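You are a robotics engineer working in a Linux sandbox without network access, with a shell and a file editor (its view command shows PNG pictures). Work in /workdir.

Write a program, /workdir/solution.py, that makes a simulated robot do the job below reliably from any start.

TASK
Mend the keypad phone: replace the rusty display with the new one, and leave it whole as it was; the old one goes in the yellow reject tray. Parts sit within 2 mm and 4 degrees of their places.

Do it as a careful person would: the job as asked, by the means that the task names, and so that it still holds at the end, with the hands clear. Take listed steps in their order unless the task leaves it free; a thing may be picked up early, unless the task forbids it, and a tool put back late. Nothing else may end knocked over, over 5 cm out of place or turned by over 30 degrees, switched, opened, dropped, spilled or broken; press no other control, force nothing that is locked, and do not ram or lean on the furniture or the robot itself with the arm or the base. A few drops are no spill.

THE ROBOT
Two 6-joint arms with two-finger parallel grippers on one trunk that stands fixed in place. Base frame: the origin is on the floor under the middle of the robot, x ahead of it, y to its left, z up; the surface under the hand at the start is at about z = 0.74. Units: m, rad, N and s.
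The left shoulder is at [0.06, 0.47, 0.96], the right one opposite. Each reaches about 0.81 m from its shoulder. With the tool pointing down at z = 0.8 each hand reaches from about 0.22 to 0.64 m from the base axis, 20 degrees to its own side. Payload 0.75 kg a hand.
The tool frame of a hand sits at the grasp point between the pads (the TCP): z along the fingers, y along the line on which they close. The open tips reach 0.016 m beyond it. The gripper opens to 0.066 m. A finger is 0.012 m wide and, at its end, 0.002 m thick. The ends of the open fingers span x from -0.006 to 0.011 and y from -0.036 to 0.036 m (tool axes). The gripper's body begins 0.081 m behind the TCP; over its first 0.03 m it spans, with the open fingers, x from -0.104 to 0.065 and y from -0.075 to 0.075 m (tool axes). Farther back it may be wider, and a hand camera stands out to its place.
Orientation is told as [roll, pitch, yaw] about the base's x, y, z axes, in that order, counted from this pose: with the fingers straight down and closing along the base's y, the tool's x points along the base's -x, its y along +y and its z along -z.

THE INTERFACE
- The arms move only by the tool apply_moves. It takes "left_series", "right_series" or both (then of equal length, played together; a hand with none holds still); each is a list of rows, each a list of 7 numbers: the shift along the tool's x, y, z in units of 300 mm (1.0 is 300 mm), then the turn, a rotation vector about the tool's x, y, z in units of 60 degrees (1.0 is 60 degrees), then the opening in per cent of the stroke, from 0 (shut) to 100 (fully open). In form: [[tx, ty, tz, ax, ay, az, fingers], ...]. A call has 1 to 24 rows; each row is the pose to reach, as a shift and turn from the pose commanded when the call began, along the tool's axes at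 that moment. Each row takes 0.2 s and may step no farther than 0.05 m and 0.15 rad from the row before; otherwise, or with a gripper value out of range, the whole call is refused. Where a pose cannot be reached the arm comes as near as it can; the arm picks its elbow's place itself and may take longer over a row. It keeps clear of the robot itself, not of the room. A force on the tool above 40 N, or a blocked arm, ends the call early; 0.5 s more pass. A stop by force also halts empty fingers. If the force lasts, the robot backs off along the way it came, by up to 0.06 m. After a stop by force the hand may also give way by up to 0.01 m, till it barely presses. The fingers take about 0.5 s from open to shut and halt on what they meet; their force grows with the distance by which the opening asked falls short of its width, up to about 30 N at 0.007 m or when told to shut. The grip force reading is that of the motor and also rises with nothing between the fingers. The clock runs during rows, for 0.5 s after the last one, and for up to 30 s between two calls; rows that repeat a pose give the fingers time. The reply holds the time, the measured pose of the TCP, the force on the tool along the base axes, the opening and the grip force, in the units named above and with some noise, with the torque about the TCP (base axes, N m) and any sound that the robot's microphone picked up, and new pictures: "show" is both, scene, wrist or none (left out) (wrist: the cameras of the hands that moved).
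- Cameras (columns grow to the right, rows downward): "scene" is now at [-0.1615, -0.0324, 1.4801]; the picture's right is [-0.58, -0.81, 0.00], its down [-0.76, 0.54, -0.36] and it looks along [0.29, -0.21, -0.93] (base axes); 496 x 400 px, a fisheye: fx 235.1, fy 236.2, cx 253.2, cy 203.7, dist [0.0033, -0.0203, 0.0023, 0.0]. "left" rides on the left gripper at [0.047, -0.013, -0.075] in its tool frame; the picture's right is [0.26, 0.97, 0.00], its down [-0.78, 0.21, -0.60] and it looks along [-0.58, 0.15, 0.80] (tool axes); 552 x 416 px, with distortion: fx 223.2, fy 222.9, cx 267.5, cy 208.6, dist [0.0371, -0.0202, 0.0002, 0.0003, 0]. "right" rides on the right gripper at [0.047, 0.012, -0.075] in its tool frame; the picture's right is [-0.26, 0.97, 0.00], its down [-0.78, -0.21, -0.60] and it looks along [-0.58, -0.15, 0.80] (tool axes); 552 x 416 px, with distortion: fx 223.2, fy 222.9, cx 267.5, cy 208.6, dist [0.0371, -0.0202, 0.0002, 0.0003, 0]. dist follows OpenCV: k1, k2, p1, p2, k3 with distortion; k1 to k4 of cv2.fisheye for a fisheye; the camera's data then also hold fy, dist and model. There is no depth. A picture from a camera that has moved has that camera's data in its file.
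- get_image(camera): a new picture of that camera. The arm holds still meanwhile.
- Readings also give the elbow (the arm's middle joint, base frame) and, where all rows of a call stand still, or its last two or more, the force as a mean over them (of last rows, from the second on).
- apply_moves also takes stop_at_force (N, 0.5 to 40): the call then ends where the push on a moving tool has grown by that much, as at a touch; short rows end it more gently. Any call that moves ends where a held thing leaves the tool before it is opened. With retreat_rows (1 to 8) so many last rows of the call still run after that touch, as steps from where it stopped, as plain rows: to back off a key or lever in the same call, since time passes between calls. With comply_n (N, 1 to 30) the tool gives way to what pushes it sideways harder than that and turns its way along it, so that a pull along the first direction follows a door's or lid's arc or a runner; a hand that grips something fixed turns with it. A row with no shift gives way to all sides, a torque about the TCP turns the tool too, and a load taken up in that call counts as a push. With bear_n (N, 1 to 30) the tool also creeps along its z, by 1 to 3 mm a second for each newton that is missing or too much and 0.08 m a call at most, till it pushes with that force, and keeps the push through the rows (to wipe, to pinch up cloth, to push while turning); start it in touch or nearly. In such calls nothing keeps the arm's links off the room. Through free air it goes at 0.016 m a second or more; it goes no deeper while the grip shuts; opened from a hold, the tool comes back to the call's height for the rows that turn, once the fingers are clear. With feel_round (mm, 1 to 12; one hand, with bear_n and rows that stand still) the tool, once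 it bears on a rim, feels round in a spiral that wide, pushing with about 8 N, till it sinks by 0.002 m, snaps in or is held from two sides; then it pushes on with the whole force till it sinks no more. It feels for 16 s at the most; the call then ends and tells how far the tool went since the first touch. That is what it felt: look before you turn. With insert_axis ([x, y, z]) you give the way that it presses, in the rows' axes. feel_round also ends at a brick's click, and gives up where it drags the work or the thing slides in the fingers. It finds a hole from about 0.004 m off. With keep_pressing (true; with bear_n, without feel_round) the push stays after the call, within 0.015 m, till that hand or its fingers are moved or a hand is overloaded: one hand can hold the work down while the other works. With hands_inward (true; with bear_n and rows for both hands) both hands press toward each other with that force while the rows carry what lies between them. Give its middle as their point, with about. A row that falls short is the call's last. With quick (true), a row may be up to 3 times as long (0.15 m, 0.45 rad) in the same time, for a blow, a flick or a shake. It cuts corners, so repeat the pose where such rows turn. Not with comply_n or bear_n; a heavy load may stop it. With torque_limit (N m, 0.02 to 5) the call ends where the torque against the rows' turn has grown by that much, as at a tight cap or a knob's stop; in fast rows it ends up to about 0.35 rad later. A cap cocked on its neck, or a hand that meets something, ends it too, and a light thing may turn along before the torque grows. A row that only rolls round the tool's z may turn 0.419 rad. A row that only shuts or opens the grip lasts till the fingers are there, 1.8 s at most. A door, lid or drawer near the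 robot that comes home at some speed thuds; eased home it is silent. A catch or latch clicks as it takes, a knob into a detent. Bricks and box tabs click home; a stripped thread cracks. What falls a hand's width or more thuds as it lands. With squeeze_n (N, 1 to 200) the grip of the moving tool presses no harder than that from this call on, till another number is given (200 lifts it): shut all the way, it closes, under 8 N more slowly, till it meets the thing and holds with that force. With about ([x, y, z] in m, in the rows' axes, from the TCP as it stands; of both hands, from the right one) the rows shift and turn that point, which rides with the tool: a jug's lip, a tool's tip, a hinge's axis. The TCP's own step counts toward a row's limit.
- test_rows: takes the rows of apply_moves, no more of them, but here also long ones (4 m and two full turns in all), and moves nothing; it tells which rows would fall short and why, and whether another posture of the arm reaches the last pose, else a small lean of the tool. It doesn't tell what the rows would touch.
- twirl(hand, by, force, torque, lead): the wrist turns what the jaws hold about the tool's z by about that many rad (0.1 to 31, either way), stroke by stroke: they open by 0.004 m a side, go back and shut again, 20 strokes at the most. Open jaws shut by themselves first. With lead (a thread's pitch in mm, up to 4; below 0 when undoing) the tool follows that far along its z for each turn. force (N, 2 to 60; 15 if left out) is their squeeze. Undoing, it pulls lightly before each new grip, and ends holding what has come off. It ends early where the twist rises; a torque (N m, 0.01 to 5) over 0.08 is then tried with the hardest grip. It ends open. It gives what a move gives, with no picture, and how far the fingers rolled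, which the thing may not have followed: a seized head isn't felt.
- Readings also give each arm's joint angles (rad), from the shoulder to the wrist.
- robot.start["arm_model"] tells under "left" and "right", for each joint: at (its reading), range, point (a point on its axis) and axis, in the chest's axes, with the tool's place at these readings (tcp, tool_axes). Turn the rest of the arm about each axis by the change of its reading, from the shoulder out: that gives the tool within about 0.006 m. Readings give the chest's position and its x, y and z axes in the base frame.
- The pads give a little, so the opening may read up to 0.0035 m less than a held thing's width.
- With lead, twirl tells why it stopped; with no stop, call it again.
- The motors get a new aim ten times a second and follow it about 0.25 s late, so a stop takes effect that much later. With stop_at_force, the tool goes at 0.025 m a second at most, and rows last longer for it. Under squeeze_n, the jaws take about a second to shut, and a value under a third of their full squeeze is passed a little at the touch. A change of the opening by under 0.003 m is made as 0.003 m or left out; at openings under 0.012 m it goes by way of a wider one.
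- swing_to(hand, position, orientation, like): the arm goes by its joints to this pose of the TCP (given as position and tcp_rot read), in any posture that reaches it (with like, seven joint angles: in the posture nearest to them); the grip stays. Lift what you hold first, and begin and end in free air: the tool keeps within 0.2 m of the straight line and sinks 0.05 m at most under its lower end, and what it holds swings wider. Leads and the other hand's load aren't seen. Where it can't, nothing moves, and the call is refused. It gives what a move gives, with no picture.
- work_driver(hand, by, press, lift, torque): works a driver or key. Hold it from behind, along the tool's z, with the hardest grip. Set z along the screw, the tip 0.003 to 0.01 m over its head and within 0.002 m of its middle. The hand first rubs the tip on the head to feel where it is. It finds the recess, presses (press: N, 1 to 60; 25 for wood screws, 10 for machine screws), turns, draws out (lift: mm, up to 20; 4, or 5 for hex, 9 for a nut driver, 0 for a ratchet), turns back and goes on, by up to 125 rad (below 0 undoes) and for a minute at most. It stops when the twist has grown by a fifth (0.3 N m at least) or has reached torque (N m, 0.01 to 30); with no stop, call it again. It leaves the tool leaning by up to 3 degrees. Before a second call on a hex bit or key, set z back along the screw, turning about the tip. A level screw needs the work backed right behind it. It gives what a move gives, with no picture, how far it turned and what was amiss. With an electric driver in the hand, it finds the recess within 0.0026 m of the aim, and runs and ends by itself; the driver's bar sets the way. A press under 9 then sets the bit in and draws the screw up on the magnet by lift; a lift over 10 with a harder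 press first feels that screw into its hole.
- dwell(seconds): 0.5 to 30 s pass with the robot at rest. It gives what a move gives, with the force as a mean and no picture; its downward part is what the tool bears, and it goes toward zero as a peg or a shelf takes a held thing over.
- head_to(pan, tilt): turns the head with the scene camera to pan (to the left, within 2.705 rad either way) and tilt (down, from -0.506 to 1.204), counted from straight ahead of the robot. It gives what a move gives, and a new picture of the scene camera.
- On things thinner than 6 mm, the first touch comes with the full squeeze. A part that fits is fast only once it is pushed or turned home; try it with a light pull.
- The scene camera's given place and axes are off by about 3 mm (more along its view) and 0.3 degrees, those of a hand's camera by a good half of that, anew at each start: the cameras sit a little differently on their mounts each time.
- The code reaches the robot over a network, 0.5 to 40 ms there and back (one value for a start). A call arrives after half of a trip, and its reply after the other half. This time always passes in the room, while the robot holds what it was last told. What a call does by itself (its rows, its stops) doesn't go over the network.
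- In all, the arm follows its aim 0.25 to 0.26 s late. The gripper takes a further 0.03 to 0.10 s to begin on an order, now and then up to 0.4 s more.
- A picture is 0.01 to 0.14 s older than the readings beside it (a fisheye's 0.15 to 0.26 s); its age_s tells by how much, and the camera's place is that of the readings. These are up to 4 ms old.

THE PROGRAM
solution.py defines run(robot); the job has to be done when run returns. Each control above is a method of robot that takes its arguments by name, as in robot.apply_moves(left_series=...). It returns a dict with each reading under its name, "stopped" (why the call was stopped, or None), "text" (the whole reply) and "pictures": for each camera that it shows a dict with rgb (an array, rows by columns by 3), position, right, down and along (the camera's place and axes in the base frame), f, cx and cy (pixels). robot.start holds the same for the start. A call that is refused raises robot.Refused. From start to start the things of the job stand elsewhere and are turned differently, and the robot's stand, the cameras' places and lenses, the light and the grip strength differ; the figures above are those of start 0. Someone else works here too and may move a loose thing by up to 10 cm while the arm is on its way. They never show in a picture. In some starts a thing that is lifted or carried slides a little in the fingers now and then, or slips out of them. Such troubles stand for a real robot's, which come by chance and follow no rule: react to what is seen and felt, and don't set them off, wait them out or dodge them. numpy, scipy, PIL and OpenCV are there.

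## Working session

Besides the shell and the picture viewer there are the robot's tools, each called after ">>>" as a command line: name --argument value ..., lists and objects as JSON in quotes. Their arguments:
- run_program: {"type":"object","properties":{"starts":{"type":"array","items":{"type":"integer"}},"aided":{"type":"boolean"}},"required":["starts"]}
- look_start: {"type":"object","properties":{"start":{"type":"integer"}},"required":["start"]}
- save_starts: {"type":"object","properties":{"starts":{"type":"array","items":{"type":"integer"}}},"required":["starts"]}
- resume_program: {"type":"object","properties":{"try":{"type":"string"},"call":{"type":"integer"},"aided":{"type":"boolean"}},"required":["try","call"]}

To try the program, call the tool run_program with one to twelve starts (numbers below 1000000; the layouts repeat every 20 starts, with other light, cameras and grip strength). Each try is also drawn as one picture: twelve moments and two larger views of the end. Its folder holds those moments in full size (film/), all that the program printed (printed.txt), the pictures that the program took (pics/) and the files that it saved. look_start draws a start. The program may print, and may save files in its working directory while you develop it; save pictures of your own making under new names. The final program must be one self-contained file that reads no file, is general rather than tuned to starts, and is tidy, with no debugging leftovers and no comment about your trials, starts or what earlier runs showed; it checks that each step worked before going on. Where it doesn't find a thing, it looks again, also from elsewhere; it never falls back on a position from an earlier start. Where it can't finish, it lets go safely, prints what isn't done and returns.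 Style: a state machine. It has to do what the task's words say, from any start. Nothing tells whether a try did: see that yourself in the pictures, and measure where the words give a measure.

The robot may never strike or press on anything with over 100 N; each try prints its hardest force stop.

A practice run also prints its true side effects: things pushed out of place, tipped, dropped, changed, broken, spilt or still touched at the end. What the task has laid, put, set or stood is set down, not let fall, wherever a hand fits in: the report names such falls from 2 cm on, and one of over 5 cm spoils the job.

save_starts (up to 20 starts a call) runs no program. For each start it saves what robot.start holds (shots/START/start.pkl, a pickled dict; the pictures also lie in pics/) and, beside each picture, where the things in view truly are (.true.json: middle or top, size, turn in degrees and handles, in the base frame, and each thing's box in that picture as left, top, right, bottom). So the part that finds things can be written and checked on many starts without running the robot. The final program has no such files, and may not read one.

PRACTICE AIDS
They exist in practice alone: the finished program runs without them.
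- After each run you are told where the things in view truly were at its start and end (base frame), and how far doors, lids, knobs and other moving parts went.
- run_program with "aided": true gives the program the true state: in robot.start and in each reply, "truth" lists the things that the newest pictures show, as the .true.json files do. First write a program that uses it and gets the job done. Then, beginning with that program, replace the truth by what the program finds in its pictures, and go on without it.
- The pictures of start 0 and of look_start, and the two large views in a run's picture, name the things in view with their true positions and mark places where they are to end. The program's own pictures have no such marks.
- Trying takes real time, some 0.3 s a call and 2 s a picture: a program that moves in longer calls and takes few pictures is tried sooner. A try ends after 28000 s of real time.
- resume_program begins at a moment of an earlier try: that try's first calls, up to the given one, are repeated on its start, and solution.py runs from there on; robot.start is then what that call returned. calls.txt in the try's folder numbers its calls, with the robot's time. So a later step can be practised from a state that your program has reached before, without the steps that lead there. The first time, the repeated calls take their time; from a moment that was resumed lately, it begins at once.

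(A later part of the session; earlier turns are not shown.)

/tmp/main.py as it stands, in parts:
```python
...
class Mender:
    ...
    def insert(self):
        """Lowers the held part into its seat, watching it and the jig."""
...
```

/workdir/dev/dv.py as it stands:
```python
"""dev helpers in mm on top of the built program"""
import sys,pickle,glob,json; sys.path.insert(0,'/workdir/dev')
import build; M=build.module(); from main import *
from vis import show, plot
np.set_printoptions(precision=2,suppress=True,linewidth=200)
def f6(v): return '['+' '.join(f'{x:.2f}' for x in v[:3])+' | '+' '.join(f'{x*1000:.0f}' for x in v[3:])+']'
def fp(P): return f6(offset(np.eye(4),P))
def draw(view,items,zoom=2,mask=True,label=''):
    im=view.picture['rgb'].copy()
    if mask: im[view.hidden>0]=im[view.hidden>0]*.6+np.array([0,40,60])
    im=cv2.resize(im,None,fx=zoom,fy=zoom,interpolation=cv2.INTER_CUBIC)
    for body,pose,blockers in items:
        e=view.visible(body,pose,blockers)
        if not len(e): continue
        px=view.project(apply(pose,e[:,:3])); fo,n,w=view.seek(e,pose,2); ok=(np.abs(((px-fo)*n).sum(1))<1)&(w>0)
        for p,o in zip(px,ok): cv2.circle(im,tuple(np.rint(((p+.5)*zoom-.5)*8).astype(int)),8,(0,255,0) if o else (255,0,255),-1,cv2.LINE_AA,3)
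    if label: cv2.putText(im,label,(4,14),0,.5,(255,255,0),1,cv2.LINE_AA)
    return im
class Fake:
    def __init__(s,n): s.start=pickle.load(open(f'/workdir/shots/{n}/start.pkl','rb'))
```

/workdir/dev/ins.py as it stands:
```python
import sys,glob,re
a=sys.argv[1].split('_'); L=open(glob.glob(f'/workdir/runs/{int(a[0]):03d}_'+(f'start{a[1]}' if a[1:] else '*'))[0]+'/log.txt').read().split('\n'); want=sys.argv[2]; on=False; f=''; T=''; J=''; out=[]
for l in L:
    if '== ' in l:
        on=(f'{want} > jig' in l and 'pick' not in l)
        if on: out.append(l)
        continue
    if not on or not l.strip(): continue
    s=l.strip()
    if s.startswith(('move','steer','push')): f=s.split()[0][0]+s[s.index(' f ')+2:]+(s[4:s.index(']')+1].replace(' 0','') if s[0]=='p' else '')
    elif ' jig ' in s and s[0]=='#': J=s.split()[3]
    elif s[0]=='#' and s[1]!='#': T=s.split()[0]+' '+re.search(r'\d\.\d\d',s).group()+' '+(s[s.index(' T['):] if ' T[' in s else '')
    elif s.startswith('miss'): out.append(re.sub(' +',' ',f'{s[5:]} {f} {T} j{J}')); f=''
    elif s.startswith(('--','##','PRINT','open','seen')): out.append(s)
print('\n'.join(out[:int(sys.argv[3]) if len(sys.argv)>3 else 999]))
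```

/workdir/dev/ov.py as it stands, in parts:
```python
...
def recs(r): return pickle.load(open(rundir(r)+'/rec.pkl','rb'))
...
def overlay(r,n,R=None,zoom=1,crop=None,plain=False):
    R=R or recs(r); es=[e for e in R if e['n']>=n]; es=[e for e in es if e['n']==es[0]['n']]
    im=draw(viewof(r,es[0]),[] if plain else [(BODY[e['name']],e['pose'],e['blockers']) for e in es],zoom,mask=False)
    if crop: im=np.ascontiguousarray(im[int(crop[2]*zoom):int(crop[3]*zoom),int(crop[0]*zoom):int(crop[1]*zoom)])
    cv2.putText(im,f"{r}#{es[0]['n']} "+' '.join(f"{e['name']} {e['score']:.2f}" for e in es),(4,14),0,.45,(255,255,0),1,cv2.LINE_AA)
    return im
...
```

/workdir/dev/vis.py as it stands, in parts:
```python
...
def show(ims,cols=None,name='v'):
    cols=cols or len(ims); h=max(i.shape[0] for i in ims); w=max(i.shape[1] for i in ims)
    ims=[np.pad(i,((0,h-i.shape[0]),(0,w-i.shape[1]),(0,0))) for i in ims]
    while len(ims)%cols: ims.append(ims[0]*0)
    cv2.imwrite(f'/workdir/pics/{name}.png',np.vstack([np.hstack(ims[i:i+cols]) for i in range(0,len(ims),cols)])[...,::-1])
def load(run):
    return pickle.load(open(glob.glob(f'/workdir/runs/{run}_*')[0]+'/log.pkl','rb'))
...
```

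```bash
cd /workdir && for p in battery cover; do python3 dev/ins.py 23_9 "$p"; done
```

```text
#381 == look battery > jig
#410 == insert battery > jig
-- hover
[-1.63 -0.59 17.63 | 6 2 0] m [-2.4 -1.4 0.6] #413 0.98 j0.99/150
[-1.34 -2.30 7.18 | -6 6 -1] m [ 0.4 -0.1 1.3] #415 0.98 j0.99/141
[-1.90 0.21 7.14 | -1 5 -6] m [-0.4 0.1 0.9] #417 0.97 j1.00/141
[1.43 -0.18 8.32 | 3 -5 6] m [0.3 0.5 0.2] #419 0.98 j1.00/135
[0.16 0.08 8.31 | -2 0 0] m [0.2 0.2 1.7] #421 0.97 j0.99/139
-- glide
[0.14 0.10 8.28 | -2 0 0] #422 0.98 j0.99/139
[-0.92 -0.60 6.26 | -1 0 1] s [0.4 0.3 0. ] #424 0.97 j1.00/138
[1.04 0.75 7.80 | -4 4 0] s [-2.5 -1.6 0.5] #426 0.98 j0.99/136
[0.89 0.70 6.43 | -6 6 0] s [-2.4 -1.8 1. ] #428 0.97 j1.00/135
[0.54 0.38 6.49 | -7 8 -0] s [-1.5 -0.9 0.9] #430 0.97 j1.00/135
[0.36 0.28 6.55 | -7 9 0] s [-1.1 -1.1 -0.9] #432 0.98 j1.00/136
[0.66 0.54 6.14 | -8 9 0] s [-1.6 -1.8 -0.7] #434 0.98 j1.00/133
[1.77 1.35 5.08 | -4 5 -0] s [-1.2 -0.5 0.5] #436 0.97 j1.00/132
[-2.26 -1.55 1.20 | -10 14 -1] s [2.4 2.9 1.9] #438 0.98 j0.98/141
[-1.56 -1.00 2.34 | -10 13 -1] s [-1.3 -0.9 -0.8] #440 0.98 j1.00/137
[-0.32 -0.12 3.25 | -7 10 -1] s [-3.1 -1. -0.5] #442 0.98 j1.00/135
[0.02 0.13 0.96 | -8 10 -1] s [-2.6 -2.1 1.2] #444 0.97 j1.00/131
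[0.59 0.51 0.18 | -6 8 -2] s [-3.6 -2.2 1. ] #446 0.98 j1.00/130
[0.17 -0.22 -0.96 | -4 6 -2] s [4.3 2.3 4. ] #448 0.98 j0.98/131
[0.20 -0.22 -1.16 | 0 2 -3] s [3. 1.6 6.6] #450 0.97 j1.00/126
[0.22 -0.23 -1.17 | 2 2 -3] p [0. 0.6 9.1] [ -5] #452 0.98 j0.99/128
-- release
open 42 -> 42.0 [414.44 -212.22 779.75 | -8 9 -42] f [1.  0.  1.9]
#454 == look battery > jig
seen battery look [0.33 -0.07 -1.76 | 10 -4 1]
#456 == look cover > jig
#475 == insert cover > jig
-- hover
[-2.05 -0.09 28.34 | 9 -2 6] m [-1.7 -1.3 0.8] #478 0.97 T[ 433 -210] z798 y0 t0 j0.99/76
[-1.05 -2.01 11.71 | -6 6 -2] m [0.1 0.4 0.5] #480 1.00 T[ 434 -212] z782 y0 t1 j1.00/77
[-1.09 0.57 10.84 | 1 2 2] m [-1.1 -1.5 1.2] #482 1.00 T[ 434 -210] z781 y0 t0 j0.97/78
[-0.63 -0.65 14.82 | 3 -2 -5] m [-1.6 -0.5 1. ] #484 1.00 T[ 434 -211] z785 y0 t0 j0.99/78
-- glide
[-0.62 -0.66 14.81 | 4 -1 -5] #485 1.00 T[ 434 -211] z785 y0 t0 j1.00/78
[1.90 0.69 16.36 | 2 2 -6] s [-2.3 -1.7 1. ] #487 1.00 T[ 437 -209] z786 y0 t1 j0.99/87
[0.57 -0.25 14.47 | 2 3 -6] s [0.4 0.7 0.4] #489 1.00 T[ 436 -210] z784 y0 t1 j0.82/89
[0.33 -0.25 13.88 | 3 2 -5] s [0.8 0.1 0.3] #491 1.00 T[ 435 -210] z784 y0 t1 j0.81/90
[0.41 0.03 13.40 | 5 -0 -5] s [0.9 0.8 1. ] #493 1.00 T[ 435 -210] z783 y0 t0 j0.80/90
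[0.06 0.19 12.90 | 5 1 -4] s [-0.9 -2.1 1.3] #495 1.00 T[ 435 -210] z783 y0 t0 j0.83/92
[-0.55 -0.21 10.66 | 2 4 -4] s [-2. -2.1 0.1] #497 1.00 T[ 434 -210] z781 y0 t1 j0.99/75
[-0.76 -0.37 9.66 | 2 6 -4] s [-1.3 -0.8 0.7] #499 1.00 T[ 434 -211] z779 y0 t1 j0.97/75
[0.07 0.23 9.11 | 3 6 -4] s [-2.3 -1.5 -0.5] #501 1.00 T[ 435 -210] z779 y0 t1 j0.80/89
[0.34 -0.01 7.73 | 2 8 -4] s [-2.1 -1.1 0.4] #503 1.00 T[ 435 -210] z777 y0 t1 j0.78/88
[0.54 0.08 7.72 | 2 8 -4] s [-1.8 -1.2 -0.3] #505 1.00 T[ 436 -210] z777 y0 t1 j0.80/89
[0.68 0.42 7.09 | 4 8 -2] s [-3.6 -1. 4.1] #507 1.00 T[ 436 -210] z777 y0 t1 j0.80/89
[0.55 0.69 5.72 | 4 8 -1] s [-3.1 -1. 2. ] #509 1.00 T[ 435 -210] z775 y0 t1 j0.80/90
[0.44 0.63 2.33 | 3 10 -2] s [-3. -2.8 2.1] #511 1.00 T[ 435 -210] z772 y0 t1 j0.78/88
[0.32 0.56 0.82 | 6 6 -2] s [1.2 0.5 2.9] #513 1.00 T[ 435 -210] z771 y0 t1 j0.80/88
[0.29 0.56 0.83 | 6 6 -2] s [1.3 1. 2.7] #515 1.00 T[ 435 -210] z771 y0 t0 j0.80/88
[0.26 0.56 0.82 | 6 6 -2] s [0.2 0.9 3.4] #517 1.00 T[ 435 -210] z771 y0 t0 j0.77/88
[0.36 0.57 0.84 | 6 6 -2] s [-0.7 -1.6 3.6] #519 1.00 T[ 435 -210] z771 y0 t0 j0.78/88
[0.47 0.65 0.69 | 6 5 -2] s [-5.1 -2.6 6.4] #521 1.00 T[ 435 -210] z771 y0 t0 j0.77/88
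[0.47 0.58 0.62 | 7 6 -2] p [-0.3 -1.1 12.7] [ -5] #523 1.00 T[ 435 -210] z771 y0 t0 j0.78/88
[0.27 0.54 0.39 | 9 4 -2] p [ 0.7 0.7 13.7] [ -10] #525 0.94 T[ 435 -210] z770 y0 t1 j0.77/88
## heard: snap
[-0.55 -0.78 -2.76 | 63 -4 -1] p [ 0.4 0.1 20.6] [ -15] #527 1.00 T[ 435 -210] z770 y0 t0 j0.85/130
[-0.52 -0.82 -2.74 | 64 -5 -1] p [ 0.5 -0.3 27.7] [ -20] #529 1.00 T[ 435 -210] z770 y0 t0 j0.85/130
[-0.51 -0.82 -2.79 | 65 -6 -1] p [ 1.4 0.9 32.3] [ -25] #531 1.00 T[ 435 -210] z770 y0 t0 j0.86/125
[-0.49 -0.82 -3.12 | 66 -8 -2] p [ 1.8 0.7 33.7] [ -30] #533 0.99 T[ 435 -210] z770 y0 t0 j0.82/130
-- release
open 58.0 -> 58.0 [409.10 -214.77 763.21 | -21 27 -38] f [ 0.   0.1 -2.1]
#535 == look cover > jig
seen cover look [0.03 -0.73 0.13 | 4 13 -5]
```

```bash
cd /workdir && python3 - <<'E'
import pickle,numpy as np
np.set_printoptions(precision=1,suppress=True,linewidth=200)
M=pickle.load(open('runs/023_start9/mot.pkl','rb'))
# battery insertion: find the last long steer sequences
idx=[i for i,m in enumerate(M) if m[4]=='steer']
seq=[];cur=[]
for i in idx:
    if cur and i!=cur[-1]+1: seq.append(cur);cur=[]
    cur.append(i)
seq.append(cur)
for s in [q for q in seq if len(q)>=9][-4:]:
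    print('---')
    for i in [s[0]-1]+s[:15]:
        _,a,j,f,c=M[i]; pj=M[i-1][2]; pa=M[i-1][1][-1]
        print(c[:2],'daim',((a[-1]-pa)*1000)[:5],'move',((j-pj)*1000)[:5],'slack',((j-a[-1])*1000)[:5],f[2])
E
```

```text
---
dr daim [ 5.6  3.  -2.2  1.9  0.2] move [ 0.2  4.2 -2.8  4.5 -1.1] slack [-3.2  4.9  0.9  0.4  2.6] 0.9
st daim [ 1.6 -0.1  2.3  0.1 -2.2] move [ 0.1  0.2  0.5  0.  -0.7] slack [-4.7  5.2 -0.9  0.3  4.2] 1.1
st daim [  3.1   5.1 -13.8  -0.4   8.6] move [ 3.9  0.5  1.5 -0.2 -0.7] slack [-4.   0.7 14.4  0.5 -5.1] -0.3
st daim [-5.9  1.9 -0.   0.1 -1.6] move [-1.4  4.4 -2.1  0.5 -0.2] slack [ 0.5  3.2 12.3  0.9 -3.6] 1.1
st daim [-0.7  1.2 -1.6 -0.   0.4] move [-0.1  0.2 -0.4 -0.   0.2] slack [ 1.   2.1 13.5  0.9 -3.8] -0.3
st daim [-0.4  1.6 -0.6  0.  -0.9] move [-1.4  2.1 -0.7 -0.6  1.4] slack [ 0.   2.7 13.4  0.2 -1.5] 1.2
st daim [ 0.1  0.7 -2.1 -0.1  1.4] move [-0.1  0.2 -0.4 -0.   0.2] slack [-0.2  2.2 15.1  0.3 -2.6] -0.2
st daim [  0.7  -1.2  12.7   0.5 -11.6] move [-1.1  1.1 -0.4  2.  -5.3] slack [-1.9  4.5  2.   1.8  3.6] 1.2
st daim [ 1.7  9.8 -9.2  0.  -0.7] move [ 1.1  8.5 -1.1 -1.6 -2.9] slack [-2.6  3.2 10.1  0.1  1.4] 1.3
st daim [ 0.1  0.7 -0.8 -0.   0.1] move [ 0.1  0.6 -0.7 -0.   0.1] slack [-2.6  3.1 10.3  0.1  1.3] 2.0
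st daim [ 0.1  3.4 -0.4  0.1 -3. ] move [ 0.1  1.9 -2.4 -0.   0.5] slack [-2.6  1.7  8.2 -0.   4.8] 6.2
---
dr daim [  1.3  32.1  19.3  -1.6 -50.9] move [ -0.2  30.2   7.4   1.4 -41.1] slack [-0.2  7.5 -3.1  1.9 12.9] 0.6
st daim [ 0.3  3.4 -0.1  0.1 -3.3] move [-0.3  4.8  0.2  0.9 -4.2] slack [-0.7  8.9 -2.8  2.7 12. ] 1.1
st daim [ 0.6  0.5 -0.9 -0.   0.4] move [ 0.6  2.2 -0.  -1.9 -1.1] slack [-0.7 10.6 -1.9  0.8 10.5] 1.0
st daim [  0.9   4.6 -12.5  -0.3   7.9] move [-0.5  4.3 -6.9  1.2  4.3] slack [-2.  10.3  3.7  2.3  6.8] 0.5
st daim [-0.9 -0.1  1.5  0.1 -1.4] move [ 0.1  0.4 -0.7 -0.   0.3] slack [-1.1 10.8  1.5  2.3  8.5] 0.4
st daim [-0.7  0.3  1.2  0.1 -1.5] move [-0.1  0.4 -0.4 -0.  -0. ] slack [-0.5 10.9 -0.1  2.2 10. ] -0.8
st daim [-0.1  1.2  1.7  0.1 -2.9] move [0. 0. 0. 0. 0.] slack [-0.4  9.8 -1.8  2.1 12.9] 0.9
st daim [-0.1  1.4  1.3  0.1 -2.7] move [ 0.3 -0.1  0.9  0.  -4.5] slack [-0.   8.3 -2.2  2.  11. ] 1.3
st daim [-0.1  3.   0.4  0.1 -3.4] move [-0.   3.2  0.6 -1.2 -1.8] slack [ 0.   8.6 -2.   0.6 12.6] 1.7
st daim [-0.3  2.4  0.1  0.1 -2.5] move [ 0.   3.5 -1.2  1.5 -4.3] slack [ 0.3  9.7 -3.3  2.  10.8] 1.1
st daim [  0.1 -11.2   1.   -0.4  10.2] move [-0.4  0.2  1.8 -0.9  5.8] slack [-0.2 21.1 -2.6  1.5  6.5] -0.9
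st daim [  0.7  11.3   1.4   0.5 -12.7] move [ 0.2  1.1  0.7  0.1 -5.5] slack [-0.7 10.9 -3.2  1.1 13.7] 1.3
st daim [ 1.1  3.4  0.5  0.2 -3.9] move [-0.6  1.6 -0.   1.1 -2. ] slack [-2.4  9.1 -3.7  2.  15.5] 4.4
st daim [-0.1  3.9  0.9  0.2 -4.9] move [ 0.5  0.1  0.6 -1.4 -2.3] slack [-1.9  5.3 -4.1  0.4 18. ] 8.4
---
dr daim [6.8 0.4 1.7 1.1 1. ] move [ 3.7  3.1 -4.4 -3.3  9. ] slack [-1.1  7.4 -6.6 -1.7 12.4] 1.7
st daim [-0.3  1.4  1.8  0.1 -3.2] move [-0.3 -0.3  7.9  0.4 -7.8] slack [-1.1  5.7 -0.4 -1.5  7.8] 0.0
st daim [ -0.4   6.7 -31.9  -1.   25.2] move [  0.9   6.1 -17.9  -1.4  16. ] slack [ 0.3  5.1 13.6 -1.9 -1.3] 0.5
st daim [-0.7  3.5  0.2  0.1 -3.6] move [-0.1  4.7 -2.8  0.9  2.5] slack [ 0.9  6.3 10.6 -1.1  4.8] 1.0
st daim [ 1.1 -6.1  1.6 -0.1  4.5] move [-0.1 -0.9  1.4  0.7  0.4] slack [-0.3 11.5 10.5 -0.3  0.7] 0.9
st daim [-0.2 -1.9  0.6 -0.   1.2] move [ 0.7  0.3 -0.5 -1.9  1.4] slack [ 0.6 13.6  9.3 -2.2  0.9] -0.9
st daim [-0.1  9.  -0.2  0.3 -8.7] move [-0.4  2.8 -3.4  1.3  2.3] slack [ 0.3  7.4  6.1 -1.2 11.9] -0.7
st daim [-0.1  2.3  1.6  0.1 -3.9] move [-0.5  1.8  0.2  0.5 -8.3] slack [-0.1  6.9  4.6 -0.8  7.5] 0.5
st daim [ -0.8 -17.7  25.8   0.3  -8.1] move [-0.4 -1.1 17.8  0.6 -8.1] slack [ 0.3 23.5 -3.4 -0.4  7.5] 1.9
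st daim [ -1.5   6.9 -21.3  -0.6  14.4] move [-0.5  0.2 -4.5 -0.2  4.4] slack [ 1.3 16.8 13.3 -0.1 -2.5] -0.8
st daim [ 0.6  3.6 -1.3  0.1 -2.4] move [ 1.   0.4 -4.3 -0.2  0.2] slack [ 1.8 13.6 10.3 -0.3 -0. ] -0.5
st daim [ -0.5  13.8  -3.1   0.4 -10.7] move [-0.3  5.8 -0.8  0.2 -4.9] slack [ 2.   5.5 12.6 -0.6  5.8] 1.2
st daim [ 0.   1.4  2.9  0.2 -4.2] move [-0.2  1.8 -1.3 -0.4 -2.6] slack [ 1.8  6.   8.4 -1.1  7.3] 1.0
st daim [  0.2 -16.2  24.5   0.3  -8.3] move [ -0.6  -1.3   8.1  -0.6 -11.2] slack [ 1.1 20.9 -8.  -2.   4.4] 4.0
st daim [ -0.2   4.3   7.6   0.5 -11.9] move [ -0.5  -3.3   6.9   0.6 -10. ] slack [ 0.8 13.3 -8.7 -1.9  6.4] 6.6
---
dr daim [-5.  -4.9 -2.  -6.1  5.6] move [ -1.4 -10.8   3.3  -2.8   4. ] slack [ 3.   4.7  6.3  2.5 -0.1] 1.0
st daim [ -0.1   6.  -25.   -0.6  19. ] move [ -1.2   6.6 -19.5   0.3  17.4] slack [ 1.9  5.3 11.8  3.4 -1.8] 1.0
st daim [  5.2  -5.3  20.2   0.6 -15.1] move [ 0.6 -0.5  9.1 -0.7 -8.1] slack [-2.8 10.1  0.7  2.1  5.3] 0.4
st daim [ 0.9  0.4  3.4  0.2 -3.8] move [ 0.   1.   0.3  1.  -1.8] slack [-3.6 10.7 -2.3  3.   7.2] 0.3
st daim [ 0.4  3.8 -0.5  0.1 -3.2] move [ 0.1 -0.   2.   0.6 -4.8] slack [-4.   6.9  0.3  3.5  5.7] 1.0
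st daim [ 0.5  3.5 -9.  -0.2  5.5] move [ 1.2  0.6  1.4 -1.9 -0.8] slack [-3.3  4.  10.6  1.8 -0.7] 1.3
st daim [-2.9  5.3 -1.2  0.1 -4. ] move [-0.4  4.6  1.1  2.1 -1.9] slack [-0.8  3.3 13.   3.8  1.5] 0.1
st daim [-0.4  2.4 -2.1 -0.  -0.3] move [ 0.2  2.3 -0.6 -1.2  0.2] slack [-0.2  3.2 14.5  2.6  2. ] 0.7
st daim [ 0.3  2.  -2.6 -0.   0.7] move [ 0.   4.2 -5.8 -0.1  1.6] slack [-0.5  5.4 11.3  2.6  2.9] -0.5
st daim [-0.5  1.8  1.   0.1 -2.8] move [-1.   3.7 -1.5  1.4 -0.6] slack [-1.   7.4  8.8  3.9  5.1] 0.4
st daim [ 0.1  2.5 -0.   0.1 -2.5] move [-0.1  0.8 -1.1 -0.   0.3] slack [-1.2  5.6  7.8  3.8  7.9] -0.3
st daim [ 0.6  3.4  0.1  0.1 -3.5] move [ 0.2  2.6 -1.9 -0.2 -0.5] slack [-1.6  4.8  5.7  3.5 10.9] 4.1
st daim [ 0.3  3.   2.4  0.2 -5.4] move [ 0.3  2.3  0.6  0.1 -3. ] slack [-1.5  4.1  4.   3.4 13.3] 2.0
st daim [ 0.4  3.7  1.   0.2 -4.8] move [ 0.3  6.1  2.7  0.5 -8.9] slack [-1.6  6.5  5.7  3.7  9.2] 2.1
st daim [ 0.2 -6.8 15.   0.3 -8.1] move [ 0.1  1.3  4.1 -0.9 -8.4] slack [-1.7 14.6 -5.2  2.5  8.9] 2.9
st daim [-1.1  0.3 -2.7 -0.1  2.4] move [ 0. -0.  0. -0. -0.] slack [-0.6 14.3 -2.5  2.6  6.5] 2.7
```

```bash
cd /workdir && python3 - <<'E'
import sys; sys.path.insert(0,'dev')
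from ov import *
R=recs('23_9')
show([overlay('23_9',n,R,zoom=2,crop=(90,460,0,330)) for n in (523,527)],2)
E
```

```text
(no output)
```

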